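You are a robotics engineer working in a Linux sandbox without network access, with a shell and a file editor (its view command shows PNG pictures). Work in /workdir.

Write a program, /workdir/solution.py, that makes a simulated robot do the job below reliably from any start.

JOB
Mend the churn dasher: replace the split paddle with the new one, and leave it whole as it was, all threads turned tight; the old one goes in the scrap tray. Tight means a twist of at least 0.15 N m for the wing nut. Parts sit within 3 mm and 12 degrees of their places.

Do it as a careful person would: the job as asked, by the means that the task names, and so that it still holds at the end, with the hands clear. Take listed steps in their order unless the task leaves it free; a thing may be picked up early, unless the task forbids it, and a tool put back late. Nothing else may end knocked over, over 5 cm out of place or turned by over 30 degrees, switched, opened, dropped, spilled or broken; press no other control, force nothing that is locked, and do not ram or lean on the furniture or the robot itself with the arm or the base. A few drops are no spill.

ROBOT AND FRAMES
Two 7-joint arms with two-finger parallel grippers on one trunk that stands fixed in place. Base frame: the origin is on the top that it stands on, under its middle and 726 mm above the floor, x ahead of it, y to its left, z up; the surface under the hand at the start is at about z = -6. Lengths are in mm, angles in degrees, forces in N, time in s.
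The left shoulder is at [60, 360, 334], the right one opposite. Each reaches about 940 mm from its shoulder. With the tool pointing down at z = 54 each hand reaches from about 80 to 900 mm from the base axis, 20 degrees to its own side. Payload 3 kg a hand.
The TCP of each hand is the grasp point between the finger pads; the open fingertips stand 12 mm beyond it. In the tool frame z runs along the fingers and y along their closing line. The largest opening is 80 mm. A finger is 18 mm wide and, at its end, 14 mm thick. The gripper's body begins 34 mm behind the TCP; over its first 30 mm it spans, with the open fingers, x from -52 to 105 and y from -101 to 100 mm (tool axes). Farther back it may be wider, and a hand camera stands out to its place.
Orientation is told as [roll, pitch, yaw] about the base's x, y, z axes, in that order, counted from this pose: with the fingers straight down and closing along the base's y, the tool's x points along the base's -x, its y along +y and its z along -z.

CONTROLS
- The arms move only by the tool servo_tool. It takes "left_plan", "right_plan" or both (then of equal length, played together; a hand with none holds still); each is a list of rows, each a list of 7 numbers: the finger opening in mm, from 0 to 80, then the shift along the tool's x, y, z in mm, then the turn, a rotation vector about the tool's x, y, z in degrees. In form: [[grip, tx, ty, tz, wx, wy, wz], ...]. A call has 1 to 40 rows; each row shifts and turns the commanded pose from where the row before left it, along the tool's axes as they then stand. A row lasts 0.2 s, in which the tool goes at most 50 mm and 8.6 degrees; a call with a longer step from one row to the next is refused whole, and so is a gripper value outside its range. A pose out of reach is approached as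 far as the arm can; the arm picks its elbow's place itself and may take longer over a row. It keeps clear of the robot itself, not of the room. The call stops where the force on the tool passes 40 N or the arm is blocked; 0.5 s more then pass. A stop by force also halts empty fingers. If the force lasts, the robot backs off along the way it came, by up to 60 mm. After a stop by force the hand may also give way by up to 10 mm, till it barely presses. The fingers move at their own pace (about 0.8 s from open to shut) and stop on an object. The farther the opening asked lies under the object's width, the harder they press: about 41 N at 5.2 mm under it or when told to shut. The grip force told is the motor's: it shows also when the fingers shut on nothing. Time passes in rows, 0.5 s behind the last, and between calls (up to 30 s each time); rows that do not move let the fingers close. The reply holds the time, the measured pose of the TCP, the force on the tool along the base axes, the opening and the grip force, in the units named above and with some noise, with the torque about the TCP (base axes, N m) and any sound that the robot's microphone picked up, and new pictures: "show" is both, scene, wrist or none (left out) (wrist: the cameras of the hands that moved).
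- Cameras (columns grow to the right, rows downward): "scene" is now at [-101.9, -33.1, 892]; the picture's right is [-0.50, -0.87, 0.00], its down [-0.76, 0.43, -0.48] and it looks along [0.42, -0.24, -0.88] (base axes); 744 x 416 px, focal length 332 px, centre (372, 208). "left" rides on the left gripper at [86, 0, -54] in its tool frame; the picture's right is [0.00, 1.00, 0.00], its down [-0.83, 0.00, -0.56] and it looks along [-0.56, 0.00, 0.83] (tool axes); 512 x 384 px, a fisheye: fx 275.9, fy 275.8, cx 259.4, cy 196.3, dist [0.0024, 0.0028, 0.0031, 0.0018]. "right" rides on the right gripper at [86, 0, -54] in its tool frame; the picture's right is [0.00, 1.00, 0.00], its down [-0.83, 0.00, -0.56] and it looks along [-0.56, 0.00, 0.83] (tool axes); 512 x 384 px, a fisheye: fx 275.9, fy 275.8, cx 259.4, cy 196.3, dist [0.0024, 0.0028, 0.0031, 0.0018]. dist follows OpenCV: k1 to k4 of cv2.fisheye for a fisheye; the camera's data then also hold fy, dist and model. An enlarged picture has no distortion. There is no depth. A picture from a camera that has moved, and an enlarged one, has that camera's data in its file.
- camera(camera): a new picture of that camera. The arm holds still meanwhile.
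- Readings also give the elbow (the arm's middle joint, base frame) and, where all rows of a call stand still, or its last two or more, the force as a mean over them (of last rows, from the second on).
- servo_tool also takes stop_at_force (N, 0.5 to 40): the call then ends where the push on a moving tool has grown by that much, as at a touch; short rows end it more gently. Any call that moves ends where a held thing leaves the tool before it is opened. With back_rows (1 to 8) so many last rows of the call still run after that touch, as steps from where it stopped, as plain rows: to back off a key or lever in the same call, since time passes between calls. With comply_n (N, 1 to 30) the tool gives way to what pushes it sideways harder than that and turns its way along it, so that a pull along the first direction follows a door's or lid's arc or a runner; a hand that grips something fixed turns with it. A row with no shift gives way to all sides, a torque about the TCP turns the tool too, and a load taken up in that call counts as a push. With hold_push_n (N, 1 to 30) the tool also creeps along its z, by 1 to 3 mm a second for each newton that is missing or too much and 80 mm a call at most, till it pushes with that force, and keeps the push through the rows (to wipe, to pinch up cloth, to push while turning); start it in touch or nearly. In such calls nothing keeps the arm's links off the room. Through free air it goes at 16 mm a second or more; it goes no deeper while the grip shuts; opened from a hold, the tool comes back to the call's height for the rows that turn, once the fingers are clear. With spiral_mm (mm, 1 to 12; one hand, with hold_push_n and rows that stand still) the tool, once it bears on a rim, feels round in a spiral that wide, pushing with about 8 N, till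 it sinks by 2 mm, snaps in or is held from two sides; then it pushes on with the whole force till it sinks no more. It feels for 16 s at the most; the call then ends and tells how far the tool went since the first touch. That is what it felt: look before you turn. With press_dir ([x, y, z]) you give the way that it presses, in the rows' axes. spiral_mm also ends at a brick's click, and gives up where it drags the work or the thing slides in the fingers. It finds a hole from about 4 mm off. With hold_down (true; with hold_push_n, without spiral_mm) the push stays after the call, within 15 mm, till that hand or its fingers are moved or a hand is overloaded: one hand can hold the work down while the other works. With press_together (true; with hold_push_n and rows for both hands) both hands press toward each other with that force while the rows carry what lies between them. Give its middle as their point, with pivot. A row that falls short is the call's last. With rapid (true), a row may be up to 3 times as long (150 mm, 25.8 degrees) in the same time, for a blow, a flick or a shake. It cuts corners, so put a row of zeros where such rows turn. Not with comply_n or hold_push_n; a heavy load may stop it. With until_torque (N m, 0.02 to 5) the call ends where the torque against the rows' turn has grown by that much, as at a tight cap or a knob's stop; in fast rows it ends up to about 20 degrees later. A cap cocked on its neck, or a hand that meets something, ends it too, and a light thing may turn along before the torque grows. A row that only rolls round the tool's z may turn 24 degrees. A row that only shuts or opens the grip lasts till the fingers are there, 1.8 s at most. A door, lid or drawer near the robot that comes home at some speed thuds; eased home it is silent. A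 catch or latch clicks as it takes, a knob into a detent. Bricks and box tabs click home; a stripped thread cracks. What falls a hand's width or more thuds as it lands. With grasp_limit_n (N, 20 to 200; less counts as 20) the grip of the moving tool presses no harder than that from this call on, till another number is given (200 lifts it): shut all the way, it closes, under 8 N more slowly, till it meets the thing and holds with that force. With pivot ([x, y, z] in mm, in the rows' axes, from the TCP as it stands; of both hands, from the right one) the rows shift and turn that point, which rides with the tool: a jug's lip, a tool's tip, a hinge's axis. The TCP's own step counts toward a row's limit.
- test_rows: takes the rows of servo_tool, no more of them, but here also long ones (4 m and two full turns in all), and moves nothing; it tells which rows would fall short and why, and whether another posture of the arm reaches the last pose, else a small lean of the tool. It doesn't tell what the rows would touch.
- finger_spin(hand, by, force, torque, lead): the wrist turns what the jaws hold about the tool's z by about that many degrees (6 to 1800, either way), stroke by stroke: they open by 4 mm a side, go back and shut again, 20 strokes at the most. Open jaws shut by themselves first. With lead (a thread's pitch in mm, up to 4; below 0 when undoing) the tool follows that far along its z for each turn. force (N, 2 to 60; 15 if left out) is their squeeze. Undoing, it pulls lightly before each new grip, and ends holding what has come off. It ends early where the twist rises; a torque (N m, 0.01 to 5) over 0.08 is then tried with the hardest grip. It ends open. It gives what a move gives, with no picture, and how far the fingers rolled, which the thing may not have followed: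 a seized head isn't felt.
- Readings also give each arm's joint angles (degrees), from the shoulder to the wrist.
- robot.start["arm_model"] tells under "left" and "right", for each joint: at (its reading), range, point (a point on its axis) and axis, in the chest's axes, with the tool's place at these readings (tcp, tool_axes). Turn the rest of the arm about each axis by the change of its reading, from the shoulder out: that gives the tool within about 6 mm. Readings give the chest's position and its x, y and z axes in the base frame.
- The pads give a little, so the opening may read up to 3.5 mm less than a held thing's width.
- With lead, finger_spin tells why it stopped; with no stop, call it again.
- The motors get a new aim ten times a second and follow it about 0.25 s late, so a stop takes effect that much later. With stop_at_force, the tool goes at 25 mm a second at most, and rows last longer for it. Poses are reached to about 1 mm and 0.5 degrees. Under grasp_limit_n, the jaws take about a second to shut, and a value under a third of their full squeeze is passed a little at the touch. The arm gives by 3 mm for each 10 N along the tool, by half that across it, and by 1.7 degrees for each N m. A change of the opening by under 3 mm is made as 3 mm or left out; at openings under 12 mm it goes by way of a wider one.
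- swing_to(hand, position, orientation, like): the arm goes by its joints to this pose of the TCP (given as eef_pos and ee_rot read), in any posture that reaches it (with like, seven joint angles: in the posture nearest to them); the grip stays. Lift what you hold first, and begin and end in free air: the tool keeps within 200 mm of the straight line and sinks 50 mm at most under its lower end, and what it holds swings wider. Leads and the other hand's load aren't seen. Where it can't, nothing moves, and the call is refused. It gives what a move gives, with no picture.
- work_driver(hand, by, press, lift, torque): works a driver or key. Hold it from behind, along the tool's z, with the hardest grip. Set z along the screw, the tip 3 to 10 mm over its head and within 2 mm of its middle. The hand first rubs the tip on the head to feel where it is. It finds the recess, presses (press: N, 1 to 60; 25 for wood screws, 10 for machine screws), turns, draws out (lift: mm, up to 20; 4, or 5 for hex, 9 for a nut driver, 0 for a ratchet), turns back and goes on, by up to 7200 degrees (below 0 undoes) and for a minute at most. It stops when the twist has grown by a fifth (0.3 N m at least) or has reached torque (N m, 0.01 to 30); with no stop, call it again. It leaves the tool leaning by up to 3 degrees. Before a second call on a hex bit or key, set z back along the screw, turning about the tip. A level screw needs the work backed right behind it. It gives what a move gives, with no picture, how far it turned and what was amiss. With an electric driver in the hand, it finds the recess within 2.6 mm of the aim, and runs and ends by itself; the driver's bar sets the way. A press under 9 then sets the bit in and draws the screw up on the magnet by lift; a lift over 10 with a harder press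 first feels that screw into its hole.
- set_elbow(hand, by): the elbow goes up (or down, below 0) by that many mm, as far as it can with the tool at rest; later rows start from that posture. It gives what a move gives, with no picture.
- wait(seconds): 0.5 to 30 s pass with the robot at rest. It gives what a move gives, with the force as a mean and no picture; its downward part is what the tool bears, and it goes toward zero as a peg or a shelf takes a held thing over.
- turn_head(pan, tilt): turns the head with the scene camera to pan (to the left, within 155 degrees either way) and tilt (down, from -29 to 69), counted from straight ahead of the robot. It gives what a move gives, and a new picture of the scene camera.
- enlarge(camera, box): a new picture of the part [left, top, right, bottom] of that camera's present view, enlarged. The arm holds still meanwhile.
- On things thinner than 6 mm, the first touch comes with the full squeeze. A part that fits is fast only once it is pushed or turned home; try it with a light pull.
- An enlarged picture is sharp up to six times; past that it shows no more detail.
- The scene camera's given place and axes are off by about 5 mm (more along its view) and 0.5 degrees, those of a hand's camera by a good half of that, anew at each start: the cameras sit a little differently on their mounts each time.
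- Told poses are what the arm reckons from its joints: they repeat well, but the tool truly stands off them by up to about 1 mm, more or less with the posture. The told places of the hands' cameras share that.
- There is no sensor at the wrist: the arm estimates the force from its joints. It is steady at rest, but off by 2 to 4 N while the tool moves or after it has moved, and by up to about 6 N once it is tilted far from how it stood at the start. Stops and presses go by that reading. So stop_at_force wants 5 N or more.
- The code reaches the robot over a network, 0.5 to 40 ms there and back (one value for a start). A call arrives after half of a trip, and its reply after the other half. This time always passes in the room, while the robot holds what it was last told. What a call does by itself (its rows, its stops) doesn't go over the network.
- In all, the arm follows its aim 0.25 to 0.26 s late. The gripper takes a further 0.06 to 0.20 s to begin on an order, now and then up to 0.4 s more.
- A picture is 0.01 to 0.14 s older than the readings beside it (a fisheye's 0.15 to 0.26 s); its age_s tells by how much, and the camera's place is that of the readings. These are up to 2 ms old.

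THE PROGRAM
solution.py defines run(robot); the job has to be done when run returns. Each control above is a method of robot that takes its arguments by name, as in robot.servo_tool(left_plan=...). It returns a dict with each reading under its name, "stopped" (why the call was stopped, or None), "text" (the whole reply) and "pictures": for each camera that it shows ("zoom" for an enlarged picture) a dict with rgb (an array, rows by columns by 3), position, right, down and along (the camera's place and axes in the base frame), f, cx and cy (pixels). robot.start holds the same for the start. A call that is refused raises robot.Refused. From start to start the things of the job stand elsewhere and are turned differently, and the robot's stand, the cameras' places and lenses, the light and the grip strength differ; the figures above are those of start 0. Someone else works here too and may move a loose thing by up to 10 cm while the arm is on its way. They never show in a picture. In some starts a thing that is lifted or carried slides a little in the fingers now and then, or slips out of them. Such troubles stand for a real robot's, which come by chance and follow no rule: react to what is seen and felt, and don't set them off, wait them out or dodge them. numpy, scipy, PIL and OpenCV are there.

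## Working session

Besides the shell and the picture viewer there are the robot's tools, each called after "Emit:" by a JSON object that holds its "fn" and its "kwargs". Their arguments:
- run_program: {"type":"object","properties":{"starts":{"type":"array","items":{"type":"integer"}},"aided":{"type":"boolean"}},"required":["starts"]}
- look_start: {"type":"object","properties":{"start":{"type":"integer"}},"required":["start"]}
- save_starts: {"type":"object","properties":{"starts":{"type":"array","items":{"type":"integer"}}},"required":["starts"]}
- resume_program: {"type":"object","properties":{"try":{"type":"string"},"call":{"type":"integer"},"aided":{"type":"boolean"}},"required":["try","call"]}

Start 0 reads:
t: 0.0
left_eef_pos: [482.1, -56.2, 427.0]
left_ee_rot: [0.0, 0.1, 0.0]
left_force: [0.0, 0.1, -0.2]
left_moment: [-0.01, 0.01, 0.0]
left_grip_width: 80.1
left_grasp_force: 0.0
left_joint angles: [40.2, 5.5, 4.6, 97.6, -0.4, 77.0, 44.9]
left_elbow: [141.1, 283.0, 640.8]
right_eef_pos: [345.3, -496.5, 390.4]
right_ee_rot: [0.0, 0.0, -0.1]
right_force: [0.5, 0.1, -0.3]
right_moment: [-0.03, 0.04, 0.04]
right_grip_width: 80.1
right_grasp_force: 0.2
right_joint angles: [-22.6, -44.8, -2.3, 149.7, -1.7, 75.1, -23.8]
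right_elbow: [-93.0, -300.0, 615.9]
chest position: [0.2, -0.1, 334.1]
chest axes: [[1.0, -0.0004, 0.0], [0.0004, 1.0, 0.0], [0.0, 0.0, 1.0]]
head pan, tilt: [-29.7, 61.2]
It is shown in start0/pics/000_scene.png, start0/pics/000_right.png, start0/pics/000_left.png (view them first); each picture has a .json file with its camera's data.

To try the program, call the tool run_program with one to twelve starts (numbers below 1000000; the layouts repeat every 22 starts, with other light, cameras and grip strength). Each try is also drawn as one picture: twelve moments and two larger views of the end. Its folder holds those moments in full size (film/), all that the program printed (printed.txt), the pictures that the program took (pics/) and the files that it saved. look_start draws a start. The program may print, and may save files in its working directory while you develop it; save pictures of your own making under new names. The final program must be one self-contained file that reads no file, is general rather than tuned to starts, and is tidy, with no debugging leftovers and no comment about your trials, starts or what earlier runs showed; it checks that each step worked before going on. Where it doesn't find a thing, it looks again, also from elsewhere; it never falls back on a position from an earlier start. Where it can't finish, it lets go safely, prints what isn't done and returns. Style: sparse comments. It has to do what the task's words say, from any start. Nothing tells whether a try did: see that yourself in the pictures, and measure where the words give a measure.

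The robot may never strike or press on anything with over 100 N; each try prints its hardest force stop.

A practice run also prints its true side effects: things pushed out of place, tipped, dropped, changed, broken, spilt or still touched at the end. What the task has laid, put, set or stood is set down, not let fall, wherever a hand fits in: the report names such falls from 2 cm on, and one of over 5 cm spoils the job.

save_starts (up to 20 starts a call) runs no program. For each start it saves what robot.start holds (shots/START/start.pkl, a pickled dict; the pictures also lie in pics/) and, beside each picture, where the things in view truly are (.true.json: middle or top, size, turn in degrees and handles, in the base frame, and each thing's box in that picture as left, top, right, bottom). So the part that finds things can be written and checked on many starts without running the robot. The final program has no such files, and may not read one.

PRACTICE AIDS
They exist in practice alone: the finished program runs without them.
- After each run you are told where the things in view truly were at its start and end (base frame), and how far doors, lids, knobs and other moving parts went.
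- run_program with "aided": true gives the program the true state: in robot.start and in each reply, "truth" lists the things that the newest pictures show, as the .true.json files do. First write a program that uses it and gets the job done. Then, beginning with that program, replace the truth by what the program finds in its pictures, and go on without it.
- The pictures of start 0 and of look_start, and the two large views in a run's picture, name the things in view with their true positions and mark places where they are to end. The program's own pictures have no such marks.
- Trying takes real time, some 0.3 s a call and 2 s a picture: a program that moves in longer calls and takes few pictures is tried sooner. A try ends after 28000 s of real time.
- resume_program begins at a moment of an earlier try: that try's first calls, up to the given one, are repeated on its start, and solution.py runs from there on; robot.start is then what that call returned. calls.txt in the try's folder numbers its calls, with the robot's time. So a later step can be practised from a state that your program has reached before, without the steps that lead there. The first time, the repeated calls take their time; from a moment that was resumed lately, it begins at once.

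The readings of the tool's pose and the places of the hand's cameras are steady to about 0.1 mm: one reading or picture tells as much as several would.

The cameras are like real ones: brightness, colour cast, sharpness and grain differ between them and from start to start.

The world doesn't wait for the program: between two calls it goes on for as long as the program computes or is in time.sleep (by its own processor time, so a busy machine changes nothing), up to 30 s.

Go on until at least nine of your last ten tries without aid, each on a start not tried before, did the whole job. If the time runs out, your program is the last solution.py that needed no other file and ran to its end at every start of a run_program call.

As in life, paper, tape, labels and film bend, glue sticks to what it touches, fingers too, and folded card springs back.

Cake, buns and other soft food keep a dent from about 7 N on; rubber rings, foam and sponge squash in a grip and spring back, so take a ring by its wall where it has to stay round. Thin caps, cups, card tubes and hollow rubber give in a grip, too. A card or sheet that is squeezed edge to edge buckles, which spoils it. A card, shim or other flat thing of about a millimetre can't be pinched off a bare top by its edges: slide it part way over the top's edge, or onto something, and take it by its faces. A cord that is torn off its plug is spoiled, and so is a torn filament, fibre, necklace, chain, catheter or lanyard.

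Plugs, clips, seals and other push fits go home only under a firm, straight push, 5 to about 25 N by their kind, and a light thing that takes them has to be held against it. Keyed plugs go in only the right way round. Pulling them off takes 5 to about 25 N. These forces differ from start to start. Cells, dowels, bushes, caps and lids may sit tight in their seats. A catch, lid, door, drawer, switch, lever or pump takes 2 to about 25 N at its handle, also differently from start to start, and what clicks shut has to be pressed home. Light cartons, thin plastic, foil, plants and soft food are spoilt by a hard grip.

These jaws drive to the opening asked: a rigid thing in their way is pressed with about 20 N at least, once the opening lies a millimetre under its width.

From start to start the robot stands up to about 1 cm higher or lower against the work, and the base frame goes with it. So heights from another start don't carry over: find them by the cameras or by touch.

```bash
cd /workdir; ls -laR . | head -50; cat start0/pics/*.json
```

```text
.:
total 16
drwxr-xr-x  4 agent agent 4096 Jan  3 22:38 .
drwxr-xr-x 22 root  root  4096 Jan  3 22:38 ..
drwxr-xr-x  2 agent agent 4096 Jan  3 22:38 pics
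drwxr-xr-x  3 agent agent 4096 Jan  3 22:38 start0

./pics:
total 8
drwxr-xr-x 2 agent agent 4096 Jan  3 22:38 .
drwxr-xr-x 4 agent agent 4096 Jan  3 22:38 ..

./start0:
total 12
drwxr-xr-x 3 agent agent 4096 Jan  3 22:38 .
drwxr-xr-x 4 agent agent 4096 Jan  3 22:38 ..
drwxr-xr-x 2 agent agent 4096 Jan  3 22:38 pics

./start0/pics:
total 1048
drwxr-xr-x 2 agent agent   4096 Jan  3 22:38 .
drwxr-xr-x 3 agent agent   4096 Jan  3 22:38 ..
-rw-r--r-- 1 agent agent    267 Jan  1  1970 000_left.json
-rw-r--r-- 1 agent agent 309320 Jan  1  1970 000_left.png
-rw-r--r-- 1 agent agent    270 Jan  1  1970 000_right.json
-rw-r--r-- 1 agent agent 296765 Jan  1  1970 000_right.png
-rw-r--r-- 1 agent agent    196 Jan  1  1970 000_scene.json
-rw-r--r-- 1 agent agent 442354 Jan  1  1970 000_scene.png
{"position": [395.4, -56.1, 481.3], "right": [-0.0011, 1.0, -0.0004], "down": [0.8279, 0.0011, 0.5607], "along": [0.5607, 0.0003, -0.8279], "f": 275.9, "cx": 259.4, "cy": 196.3, "fy": 275.8, "dist": [0.0024, 0.0028, 0.0031, 0.0018], "model": "fisheye", "age_s": 0.22}{"position": [259.3, -496.8, 444.9], "right": [0.0019, 1.0, -0.0003], "down": [0.8268, -0.0014, 0.5624], "along": [0.5624, -0.0013, -0.8268], "f": 275.9, "cx": 259.4, "cy": 196.3, "fy": 275.8, "dist": [0.0024, 0.0028, 0.0031, 0.0018], "model": "fisheye", "age_s": 0.219}{"position": [-101.9, -33.1, 892.0], "right": [-0.4952, -0.8688, 0.0], "down": [-0.7616, 0.4341, -0.4811], "along": [0.418, -0.2383, -0.8766], "f": 332.3, "cx": 372.0, "cy": 208.0, "age_s": 0.038}
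```

View /workdir/start0/pics/000_scene.png

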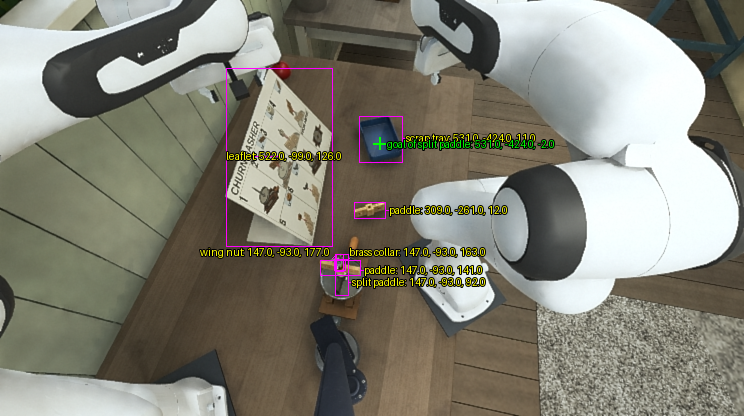

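View /workdir/start0/pics/000_right.png

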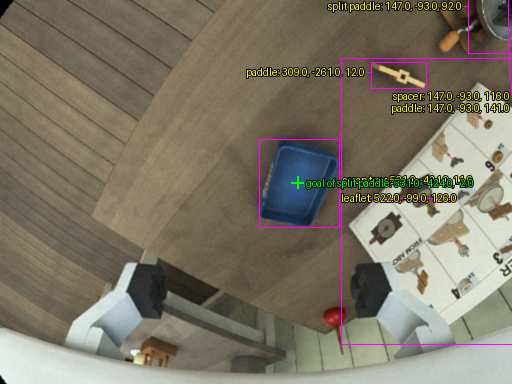

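View /workdir/start0/pics/000_left.png

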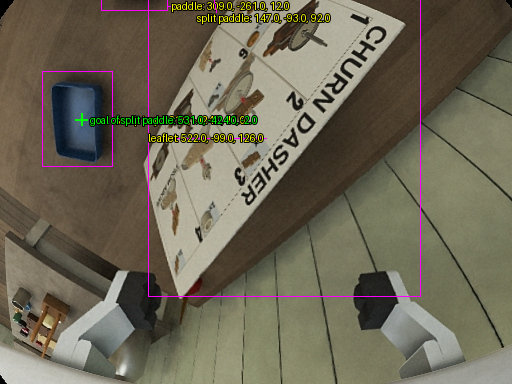

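Emit:
{"fn": "save_starts", "kwargs": {"starts": [0,1,2,3,4,5,6,7,8,9,10,11,12,13,14,15,16,17,18,19]}}

```text
shots/0: start.pkl, pics/000_scene.true.json, pics/000_right.true.json, pics/000_left.true.json
shots/1: start.pkl, pics/000_scene.true.json, pics/000_right.true.json, pics/000_left.true.json
shots/2: start.pkl, pics/000_scene.true.json, pics/000_right.true.json, pics/000_left.true.json
shots/3: start.pkl, pics/000_scene.true.json, pics/000_right.true.json, pics/000_left.true.json
shots/4: start.pkl, pics/000_scene.true.json, pics/000_right.true.json, pics/000_left.true.json
shots/5: start.pkl, pics/000_scene.true.json, pics/000_right.true.json, pics/000_left.true.json
shots/6: start.pkl, pics/000_scene.true.json, pics/000_right.true.json, pics/000_left.true.json
shots/7: start.pkl, pics/000_scene.true.json, pics/000_right.true.json, pics/000_left.true.json
shots/8: start.pkl, pics/000_scene.true.json, pics/000_right.true.json, pics/000_left.true.json
shots/9: start.pkl, pics/000_scene.true.json, pics/000_right.true.json, pics/000_left.true.json
shots/10: start.pkl, pics/000_scene.true.json, pics/000_right.true.json, pics/000_left.true.json
shots/11: start.pkl, pics/000_scene.true.json, pics/000_right.true.json, pics/000_left.true.json
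shots/12: start.pkl, pics/000_scene.true.json, pics/000_right.true.json, pics/000_left.true.json
shots/13: start.pkl, pics/000_scene.true.json, pics/000_right.true.json, pics/000_left.true.json
shots/14: start.pkl, pics/000_scene.true.json, pics/000_right.true.json, pics/000_left.true.json
shots/15: start.pkl, pics/000_scene.true.json, pics/000_right.true.json, pics/000_left.true.json
shots/16: start.pkl, pics/000_scene.true.json, pics/000_right.true.json, pics/000_left.true.json
shots/17: start.pkl, pics/000_scene.true.json, pics/000_right.true.json, pics/000_left.true.json
shots/18: start.pkl, pics/000_scene.true.json, pics/000_right.true.json, pics/000_left.true.json
shots/19: start.pkl, pics/000_scene.true.json, pics/000_right.true.json, pics/000_left.true.json
```

Emit:
{"fn": "save_starts", "kwargs": {"starts": [20,21]}}

```text
shots/20: start.pkl, pics/000_scene.true.json, pics/000_right.true.json, pics/000_left.true.json
shots/21: start.pkl, pics/000_scene.true.json, pics/000_right.true.json, pics/000_left.true.json
```

```bash
cd /workdir; ls shots/0 shots/0/pics; cat shots/0/pics/000_scene.true.json; echo; python3 -c "
import pickle
d=pickle.load(open('shots/0/start.pkl','rb'))
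for k,v in d.items():
    if k=='pictures':
        for kk,vv in v.items(): print(kk,{a:(b if a!='rgb' else b.shape) for a,b in vv.items()})
    else: print(k,repr(v))
"; nproc; free -g; python3 -V; pip list 2>/dev/null
```

```text
shots/0:
pics
start.pkl

shots/0/pics:
000_left.json
000_left.png
000_left.true.json
000_right.json
000_right.png
000_right.true.json
000_scene.json
000_scene.png
000_scene.true.json
{"time_s": 0.0, "things": [{"name": "paddle", "centre": [309.0, -261.0, 12.0], "size": [92.0, 20.0, 36.0], "yaw": -102.0, "tilt": 0, "foot_top_z": [-6.0, 30.0], "box": [354, 202, 385, 218]}, {"name": "spacer", "centre": [147.0, -93.0, 116.0], "size": [24.0, 24.0, 14.0], "yaw": -40.0, "tilt": 0, "foot_top_z": [109.0, 123.0]}, {"name": "paddle", "centre": [147.0, -93.0, 141.0], "size": [92.0, 20.0, 36.0], "yaw": 50.0, "tilt": 0, "foot_top_z": [123.0, 159.0], "box": [320, 260, 360, 275]}, {"name": "brass collar", "centre": [147.0, -93.0, 163.0], "size": [24.0, 24.0, 8.0], "yaw": -40.0, "tilt": 0, "foot_top_z": [159.0, 167.0], "box": [334, 259, 345, 270]}, {"name": "wing nut", "centre": [147.0, -93.0, 177.0], "size": [38.0, 16.0, 20.0], "yaw": -40.0, "tilt": 0, "foot_top_z": [167.0, 187.0], "box": [336, 254, 343, 271]}, {"name": "split paddle", "centre": [147.0, -93.0, 92.0], "size": [92.0, 20.0, 36.0], "yaw": -40.0, "tilt": 0, "foot_top_z": [74.0, 110.0], "box": [335, 254, 348, 295]}, {"name": "dash scrap", "top": [531.0, -424.0, -2.0], "size": [154.0, 104.0], "yaw": -14.0}, {"name": "leaflet", "centre": [522.0, -99.0, 126.0], "size": [420.0, 193.0, 265.0], "yaw": -34.0, "tilt": 0, "foot_top_z": [-6.0, 259.0], "box": [226, 68, 332, 246]}, {"name": "scrap tray", "centre": [531.0, -424.0, 11.0], "size": [160.0, 110.0, 35.0], "yaw": -14.0, "tilt": 0, "foot_top_z": [-6.0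, 29.0], "box": [359, 116, 402, 162]}]}
stopped None
text 't: 0.0\nleft_eef_pos: [482.1, -56.2, 427.0]\nleft_ee_rot: [0.0, 0.1, 0.0]\nleft_force: [0.0, 0.1, -0.2]\nleft_moment: [-0.01, 0.01, 0.0]\nleft_grip_width: 80.1\nleft_grasp_force: 0.0\nleft_joint angles: [40.2, 5.5, 4.6, 97.6, -0.4, 77.0, 44.9]\nleft_elbow: [141.1, 283.0, 640.8]\nright_eef_pos: [345.3, -496.5, 390.4]\nright_ee_rot: [0.0, 0.0, -0.1]\nright_force: [0.5, 0.1, -0.3]\nright_moment: [-0.03, 0.04, 0.04]\nright_grip_width: 80.1\nright_grasp_force: 0.2\nright_joint angles: [-22.6, -44.8, -2.3, 149.7, -1.7, 75.1, -23.8]\nright_elbow: [-93.0, -300.0, 615.9]\nchest position: [0.2, -0.1, 334.1]\nchest axes: [[1.0, -0.0004, 0.0], [0.0004, 1.0, 0.0], [0.0, 0.0, 1.0]]\nhead pan, tilt: [-29.7, 61.2]'
t 0.0
left_eef_pos [482.1, -56.2, 427.0]
left_ee_rot [0.0, 0.1, 0.0]
left_force [0.0, 0.1, -0.2]
left_moment [-0.01, 0.01, 0.0]
left_grip_width 80.1
left_grasp_force 0.0
left_joint angles [40.2, 5.5, 4.6, 97.6, -0.4, 77.0, 44.9]
left_elbow [141.1, 283.0, 640.8]
right_eef_pos [345.3, -496.5, 390.4]
right_ee_rot [0.0, 0.0, -0.1]
right_force [0.5, 0.1, -0.3]
right_moment [-0.03, 0.04, 0.04]
right_grip_width 80.1
right_grasp_force 0.2
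right_joint angles [-22.6, -44.8, -2.3, 149.7, -1.7, 75.1, -23.8]
right_elbow [-93.0, -300.0, 615.9]
chest position [0.2, -0.1, 334.1]
chest axes [[1.0, -0.0004, 0.0], [0.0004, 1.0, 0.0], [0.0, 0.0, 1.0]]
head pan, tilt [-29.7, 61.2]
scene {'position': array([-101.9,  -33.1,  892. ]), 'right': array([-0.4952, -0.8688,  0.    ]), 'down': array([-0.7616,  0.4341, -0.4811]), 'along': array([ 0.418 , -0.2383, -0.8766]), 'f': 332.3, 'cx': 372.0, 'cy': 208.0, 'age_s': 0.038, 'rgb': (416, 744, 3)}
right {'position': array([ 259.3, -496.8,  444.9]), 'right': array([ 1.9e-03,  1.0e+00, -3.0e-04]), 'down': array([ 0.8268, -0.0014,  0.5624]), 'along': array([ 0.5624, -0.0013, -0.8268]), 'f': 275.9, 'cx': 259.4, 'cy': 196.3, 'fy': 275.8, 'dist': array([0.0024, 0.0028, 0.0031, 0.0018]), 'model': 'fisheye', 'age_s': 0.219, 'rgb': (384, 512, 3)}
left {'position': array([395.4, -56.1, 481.3]), 'right': array([-1.1e-03,  1.0e+00, -4.0e-04]), 'down': array([0.8279, 0.0011, 0.5607]), 'along': array([ 5.607e-01,  3.000e-04, -8.279e-01]), 'f': 275.9, 'cx': 259.4, 'cy': 196.3, 'fy': 275.8, 'dist': array([0.0024, 0.0028, 0.0031, 0.0018]), 'model': 'fisheye', 'age_s': 0.22, 'rgb': (384, 512, 3)}
arm_model {'left': {'at': [40.16, 5.47, 4.64, 97.62, -0.41, 76.97, 44.94], 'range': [[-164.0, 164.0], [-99.0, 99.0], [-164.0, 164.0], [6.0, 174.0], [-164.0, 164.0], [-33.0, 179.0], [-209.0, 119.0]], 'point': [[60.0, 360.0, 0.0], [60.0, 360.0, 0.0], [83.0, 340.6, 314.6], [141.3, 282.7, 306.8], [420.0, 6.1, 300.3], [420.0, 6.1, 300.3], [482.2, -56.0, 193.2]], 'axis': [[0.0, 0.0, -1.0], [0.6449, 0.7643, 0.0], [-0.0728, 0.0614, -0.9955], [0.7043, 0.7098, -0.0077], [-0.6902, 0.6873, 0.2262], [0.7055, 0.7087, -0.0008], [0.0011, 0.0001, 1.0]], 'slides': [False, False, False, False, False, False, False], 'tcp':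 [482.1, -56.0, 93.2], 'tool_axes': [[-1.0, -0.0012, 0.0011], [-0.0012, 1.0, -0.0001], [-0.0011, -0.0001, -1.0]]}, 'right': {'at': [-22.64, -44.83, -2.31, 149.66, -1.68, 75.11, -23.76], 'range': [[-164.0, 164.0], [-99.0, 99.0], [-164.0, 164.0], [6.0, 174.0], [-164.0, 164.0], [-33.0, 179.0], [-209.0, 119.0]], 'point': [[60.0, -360.0, 0.0], [60.0, -360.0, 0.0], [-145.6, -274.2, 224.1], [-92.9, -299.8, 282.3], [264.9, -460.7, 263.6], [264.9, -460.7, 263.6], [345.4, -496.3, 156.6]], 'axis': [[0.0, 0.0, 1.0], [0.385, 0.9229, 0.0], [-0.6507, 0.2714, 0.7092], [0.4111, 0.9112, 0.0284], [0.8841, -0.3908, -0.2562], [0.4044, 0.9146, 0.0001], [0.0007, -0.0002, -1.0]], 'slides': [False, False, False, False, False, False, False], 'tcp': [345.5, -496.3, 56.6], 'tool_axes': [[-1.0, 0.0015, -0.0007], [0.0015, 1.0, -0.0002], [0.0007, -0.0002, -1.0]]}}
2
               total        used        free      shared  buff/cache   available
Mem:               3           0           3           0           0           3
Swap:              0           0           0
Python 3.13.15
```

```bash
cd /workdir; python3 -c "
import json,pickle
for i in range(22):
    d=pickle.load(open(f'shots/{i}/start.pkl','rb'))
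    print('==',i,d['left_eef_pos'],d['right_eef_pos'],d.get('head pan, tilt'))
    seen={}
    for c in ['scene','left','right']:
        t=json.load(open(f'shots/{i}/pics/000_{c}.true.json'))
        if isinstance(t,dict): t=t.get('things',t)
        for o in t:
            o={k:v for k,v in o.items() if k!='box'}
            seen.setdefault(json.dumps(o),[]).append(c[0])
    for k,v in seen.items(): print(k,''.join(v))
" | head -150
```

```text
== 0 [482.1, -56.2, 427.0] [345.3, -496.5, 390.4] [-29.7, 61.2]
{"name": "paddle", "centre": [309.0, -261.0, 12.0], "size": [92.0, 20.0, 36.0], "yaw": -102.0, "tilt": 0, "foot_top_z": [-6.0, 30.0]} slr
{"name": "spacer", "centre": [147.0, -93.0, 116.0], "size": [24.0, 24.0, 14.0], "yaw": -40.0, "tilt": 0, "foot_top_z": [109.0, 123.0]} slr
{"name": "paddle", "centre": [147.0, -93.0, 141.0], "size": [92.0, 20.0, 36.0], "yaw": 50.0, "tilt": 0, "foot_top_z": [123.0, 159.0]} slr
{"name": "brass collar", "centre": [147.0, -93.0, 163.0], "size": [24.0, 24.0, 8.0], "yaw": -40.0, "tilt": 0, "foot_top_z": [159.0, 167.0]} slr
{"name": "wing nut", "centre": [147.0, -93.0, 177.0], "size": [38.0, 16.0, 20.0], "yaw": -40.0, "tilt": 0, "foot_top_z": [167.0, 187.0]} slr
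{"name": "split paddle", "centre": [147.0, -93.0, 92.0], "size": [92.0, 20.0, 36.0], "yaw": -40.0, "tilt": 0, "foot_top_z": [74.0, 110.0]} slr
{"name": "dash scrap", "top": [531.0, -424.0, -2.0], "size": [154.0, 104.0], "yaw": -14.0} slr
{"name": "leaflet", "centre": [522.0, -99.0, 126.0], "size": [420.0, 193.0, 265.0], "yaw": -34.0, "tilt": 0, "foot_top_z": [-6.0, 259.0]} slr
{"name": "scrap tray", "centre": [531.0, -424.0, 11.0], "size": [160.0, 110.0, 35.0], "yaw": -14.0, "tilt": 0, "foot_top_z": [-6.0, 29.0]} slr
== 1 [343.8, 533.6, 472.7] [484.9, 17.4, 448.8] [18.9, 65.1]
{"name": "paddle", "centre": [47.0, 131.0, 12.0], "size": [92.0, 20.0, 36.0], "yaw": -125.0, "tilt": 0, "foot_top_z": [-6.0, 30.0]} slr
{"name": "spacer", "centre": [328.0, 351.0, 117.0], "size": [24.0, 24.0, 14.0], "yaw": -128.0, "tilt": 0, "foot_top_z": [110.0, 124.0]} slr
{"name": "paddle", "centre": [328.0, 351.0, 142.0], "size": [92.0, 20.0, 36.0], "yaw": -38.0, "tilt": 0, "foot_top_z": [124.0, 160.0]} slr
{"name": "brass collar", "centre": [328.0, 351.0, 164.0], "size": [24.0, 24.0, 8.0], "yaw": -128.0, "tilt": 0, "foot_top_z": [160.0, 168.0]} slr
{"name": "wing nut", "centre": [328.0, 351.0, 178.0], "size": [38.0, 16.0, 20.0], "yaw": -128.0, "tilt": 0, "foot_top_z": [168.0, 188.0]} slr
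{"name": "split paddle", "centre": [328.0, 351.0, 92.0], "size": [92.0, 20.0, 36.0], "yaw": -128.0, "tilt": 0, "foot_top_z": [74.0, 110.0]} slr
{"name": "dash scrap", "top": [63.0, -138.0, -2.0], "size": [154.0, 104.0], "yaw": -122.0} slr
{"name": "leaflet", "centre": [479.0, 60.0, 127.0], "size": [420.0, 193.0, 265.0], "yaw": -108.0, "tilt": 0, "foot_top_z": [-6.0, 259.0]} slr
== 2 [511.8, -67.3, 404.7] [292.9, -432.5, 444.9] [-21.8, 63.9]
{"name": "paddle", "centre": [246.0, -361.0, 15.0], "size": [92.0, 20.0, 36.0], "yaw": 55.0, "tilt": 0, "foot_top_z": [-3.0, 33.0]} slr
{"name": "spacer", "centre": [110.0, -88.0, 120.0], "size": [24.0, 24.0, 14.0], "yaw": -39.0, "tilt": 0, "foot_top_z": [113.0, 127.0]} slr
{"name": "paddle", "centre": [110.0, -88.0, 145.0], "size": [92.0, 20.0, 36.0], "yaw": 51.0, "tilt": 0, "foot_top_z": [127.0, 163.0]} slr
{"name": "brass collar", "centre": [110.0, -88.0, 167.0], "size": [24.0, 24.0, 8.0], "yaw": -39.0, "tilt": 0, "foot_top_z": [163.0, 171.0]} slr
{"name": "wing nut", "centre": [110.0, -88.0, 181.0], "size": [38.0, 16.0, 20.0], "yaw": -39.0, "tilt": 0, "foot_top_z": [171.0, 191.0]} slr
{"name": "split paddle", "centre": [110.0, -88.0, 95.0], "size": [92.0, 20.0, 36.0], "yaw": -39.0, "tilt": 0, "foot_top_z": [77.0, 113.0]} slr
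{"name": "dash scrap", "top": [452.0, -523.0, 1.0], "size": [154.0, 104.0], "yaw": -14.0} slr
{"name": "leaflet", "centre": [536.0, -160.0, 130.0], "size": [420.0, 193.0, 265.0], "yaw": -40.0, "tilt": 0, "foot_top_z": [-3.0, 262.0]} slr
== 3 [480.9, -65.0, 418.4] [295.5, -422.9, 453.6] [-27.9, 62.1]
{"name": "paddle", "centre": [265.0, -57.0, 13.0], "size": [92.0, 20.0, 36.0], "yaw": 109.0, "tilt": 0, "foot_top_z": [-5.0, 31.0]} slr
{"name": "spacer", "centre": [124.0, -107.0, 118.0], "size": [24.0, 24.0, 14.0], "yaw": -41.0, "tilt": 0, "foot_top_z": [111.0, 125.0]} slr
{"name": "paddle", "centre": [124.0, -107.0, 143.0], "size": [92.0, 20.0, 36.0], "yaw": 49.0, "tilt": 0, "foot_top_z": [125.0, 161.0]} slr
{"name": "brass collar", "centre": [124.0, -107.0, 165.0], "size": [24.0, 24.0, 8.0], "yaw": -41.0, "tilt": 0, "foot_top_z": [161.0, 169.0]} slr
{"name": "wing nut", "centre": [124.0, -107.0, 179.0], "size": [38.0, 16.0, 20.0], "yaw": -41.0, "tilt": 0, "foot_top_z": [169.0, 189.0]} slr
{"name": "split paddle", "centre": [124.0, -107.0, 93.0], "size": [92.0, 20.0, 36.0], "yaw": -41.0, "tilt": 0, "foot_top_z": [75.0, 111.0]} slr
{"name": "dash scrap", "top": [543.0, -389.0, -1.0], "size": [154.0, 104.0], "yaw": -32.0} slr
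{"name": "leaflet", "centre": [569.0, -18.0, 128.0], "size": [420.0, 193.0, 265.0], "yaw": -53.0, "tilt": 0, "foot_top_z": [-5.0, 260.0]} slr
== 4 [361.3, 453.9, 435.5] [484.5, 11.9, 463.5] [23.4, 63.2]
{"name": "paddle", "centre": [361.0, 248.0, 8.0], "size": [92.0, 20.0, 36.0], "yaw": 119.0, "tilt": 0, "foot_top_z": [-10.0, 26.0]} slr
{"name": "spacer", "centre": [353.0, 399.0, 113.0], "size": [24.0, 24.0, 14.0], "yaw": -128.0, "tilt": 0, "foot_top_z": [106.0, 120.0]} slr
{"name": "paddle", "centre": [353.0, 399.0, 138.0], "size": [92.0, 20.0, 36.0], "yaw": -38.0, "tilt": 0, "foot_top_z": [120.0, 156.0]} slr
{"name": "brass collar", "centre": [353.0, 399.0, 160.0], "size": [24.0, 24.0, 8.0], "yaw": -128.0, "tilt": 0, "foot_top_z": [156.0, 164.0]} slr
{"name": "wing nut", "centre": [353.0, 399.0, 174.0], "size": [38.0, 16.0, 20.0], "yaw": -128.0, "tilt": 0, "foot_top_z": [164.0, 184.0]} slr
{"name": "split paddle", "centre": [353.0, 399.0, 88.0], "size": [92.0, 20.0, 36.0], "yaw": -128.0, "tilt": 0, "foot_top_z": [70.0, 106.0]} slr
{"name": "dash scrap", "top": [235.0, 138.0, -6.0], "size": [154.0, 104.0], "yaw": -100.0} slr
{"name": "leaflet", "centre": [510.0, 74.0, 123.0], "size": [420.0, 193.0, 265.0], "yaw": -114.0, "tilt": 0, "foot_top_z": [-10.0, 256.0]} slr
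== 5 [493.5, 295.2, 368.6] [479.9, -195.1, 418.1] [-11.7, 66.3]
{"name": "paddle", "centre": [182.0, -57.0, 16.0], "size": [92.0, 20.0, 36.0], "yaw": -147.0, "tilt": 0, "foot_top_z": [-2.0, 34.0]} slr
{"name": "spacer", "centre": [242.0, 121.0, 121.0], "size": [24.0, 24.0, 14.0], "yaw": -94.0, "tilt": 0, "foot_top_z": [114.0, 128.0]} slr
{"name": "paddle", "centre": [242.0, 121.0, 146.0], "size": [92.0, 20.0, 36.0], "yaw": -4.0, "tilt": 0, "foot_top_z": [128.0, 164.0]} slr
{"name": "brass collar", "centre": [242.0, 121.0, 168.0], "size": [24.0, 24.0, 8.0], "yaw": -94.0, "tilt": 0, "foot_top_z": [164.0, 172.0]} slr
{"name": "wing nut", "centre": [242.0, 121.0, 182.0], "size": [38.0, 16.0, 20.0], "yaw": -94.0, "tilt": 0, "foot_top_z": [172.0, 192.0]} slr
{"name": "split paddle", "centre": [242.0, 121.0, 96.0], "size": [92.0, 20.0, 36.0], "yaw": -94.0, "tilt": 0, "foot_top_z": [78.0, 114.0]} slr
{"name": "dash scrap", "top": [300.0, -348.0, 2.0], "size": [154.0, 104.0], "yaw": -110.0} slr
{"name": "leaflet", "centre": [538.0, -223.0, 131.0], "size": [420.0, 193.0, 265.0], "yaw": -102.0, "tilt": 0, "foot_top_z": [-2.0, 263.0]} slr
== 6 [481.3, -62.2, 417.1] [444.8, -470.7, 467.7] [-26.0, 64.3]
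{"name": "paddle", "centre": [203.0, -280.0, 12.0], "size": [92.0, 20.0, 36.0], "yaw": -110.0, "tilt": 0, "foot_top_z": [-6.0, 30.0]} slr
{"name": "paddle", "centre": [97.0, -97.0, 142.0], "size": [92.0, 20.0, 36.0], "yaw": 45.0, "tilt": 0, "foot_top_z": [124.0, 160.0]} slr
{"name": "brass collar", "centre": [97.0, -97.0, 164.0], "size": [24.0, 24.0, 8.0], "yaw": -45.0, "tilt": 0, "foot_top_z": [160.0, 168.0]} slr
{"name": "wing nut", "centre": [97.0, -97.0, 178.0], "size": [38.0, 16.0, 20.0], "yaw": -45.0, "tilt": 0, "foot_top_z": [168.0, 188.0]} slr
{"name": "split paddle", "centre": [97.0, -97.0, 92.0], "size": [92.0, 20.0, 36.0], "yaw": -45.0, "tilt": 0, "foot_top_z": [74.0, 110.0]} slr
{"name": "dash scrap", "top": [442.0, -383.0, -2.0], "size": [154.0, 104.0], "yaw": -28.0} slr
{"name": "leaflet", "centre": [429.0, -21.0, 127.0], "size": [420.0, 193.0, 265.0], "yaw": -31.0, "tilt": 0, "foot_top_z": [-6.0, 259.0]} slr
== 7 [416.3, 507.8, 373.4] [521.0, 89.8, 423.5] [22.5, 63.9]
{"name": "paddle", "centre": [178.0, 185.0, 17.0], "size": [92.0, 20.0, 36.0], "yaw": -130.0, "tilt": 0, "foot_top_z": [-1.0, 35.0]} slr
{"name": "spacer", "centre": [275.0, 367.0, 121.0], "size": [24.0, 24.0, 14.0], "yaw": -93.0, "tilt": 0, "foot_top_z": [114.0, 128.0]} slr
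{"name": "paddle", "centre": [275.0, 367.0, 146.0], "size": [92.0, 20.0, 36.0], "yaw": -3.0, "tilt": 0, "foot_top_z": [128.0, 164.0]} slr
{"name": "brass collar", "centre": [275.0, 367.0, 168.0], "size": [24.0, 24.0, 8.0], "yaw": -93.0, "tilt": 0, "foot_top_z": [164.0, 172.0]} slr
{"name": "wing nut", "centre": [275.0, 367.0, 182.0], "size": [38.0, 16.0, 20.0], "yaw": -93.0, "tilt": 0, "foot_top_z": [172.0, 192.0]} slr
{"name": "split paddle", "centre": [275.0, 367.0, 97.0], "size": [92.0, 20.0, 36.0], "yaw": -93.0, "tilt": 0, "foot_top_z": [79.0, 115.0]} slr
{"name": "dash scrap", "top": [150.0, -114.0, 3.0], "size": [154.0, 104.0], "yaw": -80.0} slr
{"name": "leaflet", "centre": [563.0, 97.0, 131.0], "size": [420.0, 193.0, 265.0], "yaw": -85.0, "tilt": 0, "foot_top_z": [-1.0, 264.0]} slr
== 8 [483.9, -46.9, 393.6] [386.7, -465.3, 378.0] [-22.3, 63.5]
{"name": "paddle", "centre": [321.0, -140.0, 12.0], "size": [92.0, 20.0, 36.0], "yaw": -66.0, "tilt": 0, "foot_top_z": [-6.0, 30.0]} slr
{"name": "paddle", "centre": [106.0, -96.0, 142.0], "size": [92.0, 20.0, 36.0], "yaw": 47.0, "tilt": 0, "foot_top_z": [124.0, 160.0]} slr
{"name": "brass collar", "centre": [106.0, -96.0, 164.0], "size": [24.0, 24.0, 8.0], "yaw": -43.0, "tilt": 0, "foot_top_z": [160.0, 168.0]} slr
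{"name": "wing nut", "centre": [106.0, -96.0, 178.0], "size": [38.0, 16.0, 20.0], "yaw": -43.0, "tilt": 0, "foot_top_z": [168.0, 187.0]} slr
{"name": "split paddle", "centre": [106.0, -96.0, 92.0], "size": [92.0, 20.0, 36.0], "yaw": -43.0, "tilt": 0, "foot_top_z": [74.0, 110.0]} slr
{"name": "dash scrap", "top": [499.0, -526.0, -2.0], "size": [154.0, 104.0], "yaw": -31.0} slr
{"name": "leaflet", "centre": [457.0, 3.0, 126.0], "size": [420.0, 193.0, 265.0], "yaw": -30.0, "tilt": 0, "foot_top_z": [-6.0, 259.0]} slr
{"name": "scrap tray", "centre": [499.0, -526.0, 11.0], "size": [160.0, 110.0, 35.0], "yaw": -31.0, "tilt": 0, "foot_top_z": [-6.0, 29.0]} slr
== 9 [395.6, 543.6, 415.8] [484.7, 25.4, 434.4] [3.1, 69.2]
{"name": "paddle", "centre": [173.0, 37.0, 17.0], "size": [92.0, 20.0, 36.0], "yaw": 43.0, "tilt": 0, "foot_top_z": [-1.0, 35.0]} slr
{"name": "spacer", "centre": [287.0, 274.0, 121.0], "size": [24.0, 24.0, 14.0], "yaw": -97.0, "tilt": 0, "foot_top_z": [114.0, 128.0]} slr
{"name": "paddle", "centre": [287.0, 274.0, 146.0], "size": [92.0, 20.0, 36.0], "yaw": -7.0, "tilt": 0, "foot_top_z": [128.0, 164.0]} slr
{"name": "brass collar", "centre": [287.0, 274.0, 168.0], "size": [24.0, 24.0, 8.0], "yaw": -97.0, "tilt": 0, "foot_top_z": [164.0, 172.0]} slr
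{"name": "wing nut", "centre": [287.0, 274.0, 182.0], "size": [38.0, 16.0, 20.0], "yaw": -97.0, "tilt": 0, "foot_top_z": [172.0, 192.0]} slr
{"name": "split paddle", "centre": [287.0, 274.0, 96.0], "size": [92.0, 20.0, 36.0], "yaw": -97.0, "tilt": 0, "foot_top_z": [78.0, 114.0]} slr
{"name": "dash scrap", "top": [116.0, -168.0, 3.0], "size": [154.0, 104.0], "yaw": -113.0} slr
{"name": "leaflet", "centre": [560.0, -64.0, 131.0], "size": [420.0, 193.0, 265.0], "yaw": -107.0, "tilt": 0, "foot_top_z": [-1.0, 264.0]} slr
== 10 [397.1, 563.0, 384.1] [480.1, 69.9, 399.0] [21.9, 58.5]
{"name": "paddle", "centre": [517.0, 257.0, 18.0], "size": [92.0, 20.0, 36.0], "yaw": 113.0, "tilt": 0, "foot_top_z": [0.0, 36.0]} slr
{"name": "spacer", "centre": [459.0, 405.0, 123.0], "size": [24.0, 24.0, 14.0], "yaw": -133.0, "tilt": 0, "foot_top_z": [116.0, 130.0]} slr
{"name": "paddle", "centre": [459.0, 405.0, 147.0], "size": [92.0, 20.0, 36.0], "yaw": -43.0, "tilt": 0, "foot_top_z": [129.0, 166.0]} slr
{"name": "brass collar", "centre": [459.0, 405.0, 169.0], "size": [24.0, 24.0, 8.0], "yaw": -133.0, "tilt": 0, "foot_top_z": [165.0, 173.0]} slr
{"name": "wing nut", "centre": [459.0, 405.0, 183.0], "size": [38.0, 16.0, 20.0], "yaw": -133.0, "tilt": 0, "foot_top_z": [173.0, 193.0]} slr
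{"name": "split paddle", "centre": [459.0, 405.0, 98.0], "size": [92.0, 20.0, 36.0], "yaw": -133.0, "tilt": 0, "foot_top_z": [80.0, 116.0]} slr
{"name": "dash scrap", "top": [279.0, 184.0, 4.0], "size": [154.0, 104.0], "yaw": -112.0} slr
{"name": "leaflet", "centre": [593.0, -7.0, 132.0], "size": [420.0, 193.0, 265.0], "yaw": -122.0, "tilt": 0, "foot_top_z": [0.0, 265.0]} slr
== 11 [464.6, 323.7, 377.4] [610.0, -183.5, 388.1] [-11.4, 67.7]
{"name": "paddle", "centre": [91.0, 45.0, 14.0], "size": [92.0, 20.0, 36.0], "yaw": -80.0, "tilt": 0, "foot_top_z": [-4.0, 32.0]} slr
{"name": "spacer", "centre": [216.0, 132.0, 118.0], "size": [24.0, 24.0, 14.0], "yaw": -88.0, "tilt": 0, "foot_top_z": [111.0, 125.0]} slr
{"name": "paddle", "centre": [216.0, 132.0, 143.0], "size": [92.0, 20.0, 36.0], "yaw": 2.0, "tilt": 0, "foot_top_z": [125.0, 161.0]} slr
{"name": "brass collar", "centre": [216.0, 132.0, 165.0], "size": [24.0, 24.0, 8.0], "yaw": -88.0, "tilt": 0, "foot_top_z": [161.0, 169.0]} slr
{"name": "wing nut", "centre": [216.0, 132.0, 179.0], "size": [38.0, 16.0, 20.0], "yaw": -88.0, "tilt": 0, "foot_top_z": [169.0, 189.0]} slr
{"name": "split paddle", "centre": [216.0, 132.0, 94.0], "size": [92.0, 20.0, 36.0], "yaw": -88.0, "tilt": 0, "foot_top_z": [76.0, 112.0]} slr
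{"name": "dash scrap", "top": [369.0, -310.0, 0.0], "size": [154.0, 104.0], "yaw": -97.0} slr
{"name": "leaflet", "centre": [602.0, -92.0, 128.0], "size": [420.0, 193.0, 265.0], "yaw": -92.0, "tilt": 0, "foot_top_z": [-4.0, 261.0]} slr
== 12 [337.9, 302.6, 389.6] [337.9, -302.1, 389.5] [6.4, 63.9]
{"name": "paddle", "centre": [336.0, 155.0, 17.0], "size": [92.0, 20.0, 36.0], "yaw": 98.0, "tilt": 0, "foot_top_z": [-1.0, 35.0]} slr
{"name": "spacer", "centre": [225.0, 198.0, 122.0], "size": [24.0, 24.0, 14.0], "yaw": -96.0, "tilt": 0, "foot_top_z": [115.0, 129.0]} slr
{"name": "paddle", "centre": [225.0, 198.0, 147.0], "size": [92.0, 20.0, 36.0], "yaw": -6.0, "tilt": 0, "foot_top_z": [129.0, 165.0]} slr
{"name": "brass collar", "centre": [225.0, 198.0, 169.0], "size": [24.0, 24.0, 8.0], "yaw": -96.0, "tilt": 0, "foot_top_z": [165.0, 173.0]} slr
{"name": "wing nut", "centre": [225.0, 198.0, 183.0], "size": [38.0, 16.0, 20.0], "yaw": -96.0, "tilt": 0, "foot_top_z": [173.0, 193.0]} slr
{"name": "split paddle", "centre": [225.0, 198.0, 97.0], "size": [92.0, 20.0, 36.0], "yaw": -96.0, "tilt": 0, "foot_top_z": [79.0, 115.0]} slr
{"name": "dash scrap", "top": [172.0, -199.0, 3.0], "size": [154.0, 104.0], "yaw": -82.0} slr
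{"name": "scrap tray", "centre": [172.0, -199.0, 17.0], "size": [160.0, 110.0, 35.0], "yaw": -82.0, "tilt": 0, "foot_top_z": [-1.0, 34.0]} slr
== 13 [519.4, 173.2, 405.2] [608.6, -216.7, 414.9] [-1.0, 68.3]
{"name": "paddle", "centre": [165.0, -151.0, 11.0], "size": [92.0, 20.0, 36.0], "yaw": -105.0, "tilt": 0, "foot_top_z": [-7.0, 29.0]} slr
{"name": "paddle", "centre": [217.0, 105.0, 141.0], "size": [92.0, 20.0, 36.0], "yaw": -4.0, "tilt": 0, "foot_top_z": [123.0, 159.0]} slr
{"name": "wing nut", "centre": [217.0, 105.0, 177.0], "size": [38.0, 16.0, 20.0], "yaw": -94.0, "tilt": 0, "foot_top_z": [167.0, 187.0]} slr
{"name": "split paddle", "centre": [217.0, 105.0, 91.0], "size": [92.0, 20.0, 36.0], "yaw": -94.0, "tilt": 0, "foot_top_z": [73.0, 109.0]} slr
{"name": "dash scrap", "top": [307.0, -303.0, -3.0], "size": [154.0, 104.0], "yaw": -62.0} slr
{"name": "leaflet", "centre": [576.0, -124.0, 126.0], "size": [420.0, 193.0, 265.0], "yaw": -80.0, "tilt": 0, "foot_top_z": [-7.0, 258.0]} slr
== 14 [387.3, 548.3, 387.3] [477.8, 85.6, 454.7] [59.1, 65.1]
{"name": "paddle", "centre": [243.0, 283.0, 17.0], "size": [92.0, 20.0, 36.0], "yaw": -131.0, "tilt": 0, "foot_top_z": [-1.0, 35.0]} slr
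{"name": "spacer", "centre": [390.0, 406.0, 122.0], "size": [24.0, 24.0, 14.0], "yaw": -132.0, "tilt": 0, "foot_top_z": [115.0, 129.0]} slr
{"name": "paddle", "centre": [390.0, 406.0, 147.0], "size": [92.0, 20.0, 36.0], "yaw": -42.0, "tilt": 0, "foot_top_z": [129.0, 165.0]} slr
{"name": "brass collar", "centre": [390.0, 406.0, 169.0], "size": [24.0, 24.0, 8.0], "yaw": -132.0, "tilt": 0, "foot_top_z": [165.0, 173.0]} slr
{"name": "wing nut", "centre": [390.0, 406.0, 183.0], "size": [38.0, 16.0, 20.0], "yaw": -132.0, "tilt": 0, "foot_top_z": [173.0, 193.0]} slr
{"name": "split paddle", "centre": [390.0, 406.0, 97.0], "size": [92.0, 20.0, 36.0], "yaw": -132.0, "tilt": 0, "foot_top_z": [79.0, 115.0]} slr
{"name": "dash scrap", "top": [116.0, 102.0, 3.0], "size": [154.0, 104.0], "yaw": -133.0} slr
{"name": "leaflet", "centre": [465.0, 112.0, 132.0], "size": [420.0, 193.0, 265.0], "yaw": -129.0, "tilt": 0, "foot_top_z": [-1.0, 264.0]} slr
== 15 [481.5, -63.6, 391.6] [416.0, -547.7, 387.1] [-25.5, 64.2]
{"name": "paddle", "centre": [271.0, -135.0, 17.0], "size": [92.0, 20.0, 36.0], "yaw": 110.0, "tilt": 0, "foot_top_z": [-1.0, 35.0]} slr
{"name": "paddle", "centre": [123.0, -79.0, 147.0], "size": [92.0, 20.0, 36.0], "yaw": 52.0, "tilt": 0, "foot_top_z": [129.0, 165.0]} slr
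{"name": "brass collar", "centre": [123.0, -79.0, 169.0], "size": [24.0, 24.0, 8.0], "yaw": -38.0, "tilt": 0, "foot_top_z": [165.0, 173.0]} slr
{"name": "wing nut", "centre": [123.0, -79.0, 183.0], "size": [38.0, 16.0, 20.0], "yaw": -38.0, "tilt": 0, "foot_top_z": [173.0, 193.0]} slr
{"name": "split paddle", "centre": [123.0, -79.0, 97.0], "size": [92.0, 20.0, 36.0], "yaw": -38.0, "tilt": 0, "foot_top_z": [79.0, 115.0]} slr
{"name": "dash scrap", "top": [514.0, -271.0, 3.0], "size": [154.0, 104.0], "yaw": -38.0} slr
{"name": "leaflet", "centre": [566.0, -16.0, 132.0], "size": [420.0, 193.0, 265.0], "yaw": -50.0, "tilt": 0, "foot_top_z": [-1.0, 264.0]} slr
{"name": "scrap tray", "centre": [514.0, -271.0, 17.0], "size": [160.0, 110.0, 35.0], "yaw": -38.0, "tilt": 0, "foot_top_z": [-1.0, 34.0]} slr
== 16 [470.6, 232.1, 416.6] [672.8, -176.7, 435.5] [-30.0, 59.1]
{"name": "paddle", "centre": [152.0, -28.0, 13.0], "size": [92.0, 20.0, 36.0], "yaw": 108.0, "tilt": 0, "foot_top_z": [-5.0, 31.0]} slr
{"name": "spacer", "centre": [228.0, 152.0, 118.0], "size": [24.0, 24.0, 14.0], "yaw": -87.0, "tilt": 0, "foot_top_z": [111.0, 125.0]} slr
{"name": "paddle", "centre": [228.0, 152.0, 143.0], "size": [92.0, 20.0, 36.0], "yaw": 3.0, "tilt": 0, "foot_top_z": [125.0, 161.0]} slr
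{"name": "brass collar", "centre": [228.0, 152.0, 165.0], "size": [24.0, 24.0, 8.0], "yaw": -87.0, "tilt": 0, "foot_top_z": [161.0, 169.0]} slr
{"name": "wing nut", "centre": [228.0, 152.0, 179.0], "size": [38.0, 16.0, 20.0], "yaw": -87.0, "tilt": 0, "foot_top_z": [169.0, 189.0]} slr
{"name": "split paddle", "centre": [228.0, 152.0, 93.0], "size": [92.0, 20.0, 36.0], "yaw": -87.0, "tilt": 0, "foot_top_z": [75.0, 111.0]} slr
{"name": "dash scrap", "top": [252.0, -398.0, -1.0], "size": [154.0, 104.0], "yaw": -117.0} slrException ignored on flushing sys.stdout:
BrokenPipeError: [Errno 32] Broken pipe
```

```bash
cd /workdir; cat > mont.py <<'E'
import sys,cv2,numpy as np
def mont(files,out,cols=2,scale=1):
    ims=[cv2.imread(f) if isinstance(f,str) else f for f in files]
    ims=[cv2.resize(i,None,fx=scale,fy=scale,interpolation=cv2.INTER_CUBIC if scale>1 else cv2.INTER_AREA) for i in ims]
    h=max(i.shape[0] for i in ims); w=max(i.shape[1] for i in ims)
    rows=(len(ims)+cols-1)//cols
    M=np.zeros((rows*h,cols*w,3),np.uint8)
    for k,i in enumerate(ims):
        y,x=(k//cols)*h,(k%cols)*w
        M[y:y+i.shape[0],x:x+i.shape[1]]=i
        if isinstance(files[k],str):
            cv2.putText(M,files[k].replace('/pics','')[-28:],(x+3,y+14),0,0.45,(0,0,0),3)
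            cv2.putText(M,files[k].replace('/pics','')[-28:],(x+3,y+14),0,0.45,(0,255,255),1)
    cv2.imwrite(out,M)
if __name__=='__main__':
    mont(sys.argv[4:],sys.argv[1],int(sys.argv[2]),float(sys.argv[3]))
E
mkdir -p v; python3 mont.py v/a.png 2 1 shots/{0,1,2,3,4,5,6,7}/pics/000_scene.png;python3 mont.py v/b.png 2 1 shots/{8,9,10,11,12,13,14,15}/pics/000_scene.png;python3 mont.py v/c.png 2 1 shots/{16,17,18,19,20,21}/pics/000_scene.png
python3 -c "
import json,pickle
for i in range(22):
    t=json.load(open(f'shots/{i}/pics/000_scene.true.json'))['things']
    print(i,' | '.join(o['name']+str([int(v) for v in o.get('centre',o.get('top'))])+str(int(o['yaw'])) for k,o in enumerate(t) if k==0 or o['name'] in ('split paddle','dash scrap','leaflet')))
"
```

```text
0 paddle[309, -261, 12]-102 | split paddle[147, -93, 92]-40 | dash scrap[531, -424, -2]-14 | leaflet[522, -99, 126]-34
1 paddle[47, 131, 12]-125 | split paddle[328, 351, 92]-128 | dash scrap[63, -138, -2]-122 | leaflet[479, 60, 127]-108
2 paddle[246, -361, 15]55 | split paddle[110, -88, 95]-39 | dash scrap[452, -523, 1]-14 | leaflet[536, -160, 130]-40
3 paddle[265, -57, 13]109 | split paddle[124, -107, 93]-41 | dash scrap[543, -389, -1]-32 | leaflet[569, -18, 128]-53
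4 paddle[361, 248, 8]119 | split paddle[353, 399, 88]-128 | dash scrap[235, 138, -6]-100 | leaflet[510, 74, 123]-114
5 paddle[182, -57, 16]-147 | split paddle[242, 121, 96]-94 | dash scrap[300, -348, 2]-110 | leaflet[538, -223, 131]-102
6 paddle[203, -280, 12]-110 | split paddle[97, -97, 92]-45 | dash scrap[442, -383, -2]-28 | leaflet[429, -21, 127]-31
7 paddle[178, 185, 17]-130 | split paddle[275, 367, 97]-93 | dash scrap[150, -114, 3]-80 | leaflet[563, 97, 131]-85
8 paddle[321, -140, 12]-66 | split paddle[106, -96, 92]-43 | dash scrap[499, -526, -2]-31 | leaflet[457, 3, 126]-30
9 paddle[173, 37, 17]43 | split paddle[287, 274, 96]-97 | dash scrap[116, -168, 3]-113 | leaflet[560, -64, 131]-107
10 paddle[517, 257, 18]113 | split paddle[459, 405, 98]-133 | dash scrap[279, 184, 4]-112 | leaflet[593, -7, 132]-122
11 paddle[91, 45, 14]-80 | split paddle[216, 132, 94]-88 | dash scrap[369, -310, 0]-97 | leaflet[602, -92, 128]-92
12 paddle[336, 155, 17]98 | split paddle[225, 198, 97]-96 | dash scrap[172, -199, 3]-82
13 paddle[165, -151, 11]-105 | split paddle[217, 105, 91]-94 | dash scrap[307, -303, -3]-62 | leaflet[576, -124, 126]-80
14 paddle[243, 283, 17]-131 | split paddle[390, 406, 97]-132 | dash scrap[116, 102, 3]-133 | leaflet[465, 112, 132]-129
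15 paddle[271, -135, 17]110 | split paddle[123, -79, 97]-38 | dash scrap[514, -271, 3]-38 | leaflet[566, -16, 132]-50
16 paddle[152, -28, 13]108 | split paddle[228, 152, 93]-87 | dash scrap[252, -398, -1]-117 | leaflet[566, 59, 128]-74
17 paddle[285, -162, 18]124 | split paddle[124, -99, 98]-39 | dash scrap[547, -372, 4]-53 | leaflet[552, 10, 133]-39
18 paddle[329, -366, 14]109 | split paddle[115, -87, 93]-40 | dash scrap[526, -427, 0]-47 | leaflet[517, -64, 128]-58
19 paddle[84, -81, 14]107 | split paddle[267, 168, 94]-93 | dash scrap[260, -420, 0]-128 | leaflet[597, 29, 129]-96
20 paddle[218, -118, 14]-70 | split paddle[258, 163, 94]-94 | dash scrap[354, -335, 0]-63 | leaflet[556, 38, 129]-81
21 paddle[107, 36, 14]-8 | split paddle[70, -153, 94]88 | dash scrap[216, 279, 0]85
```

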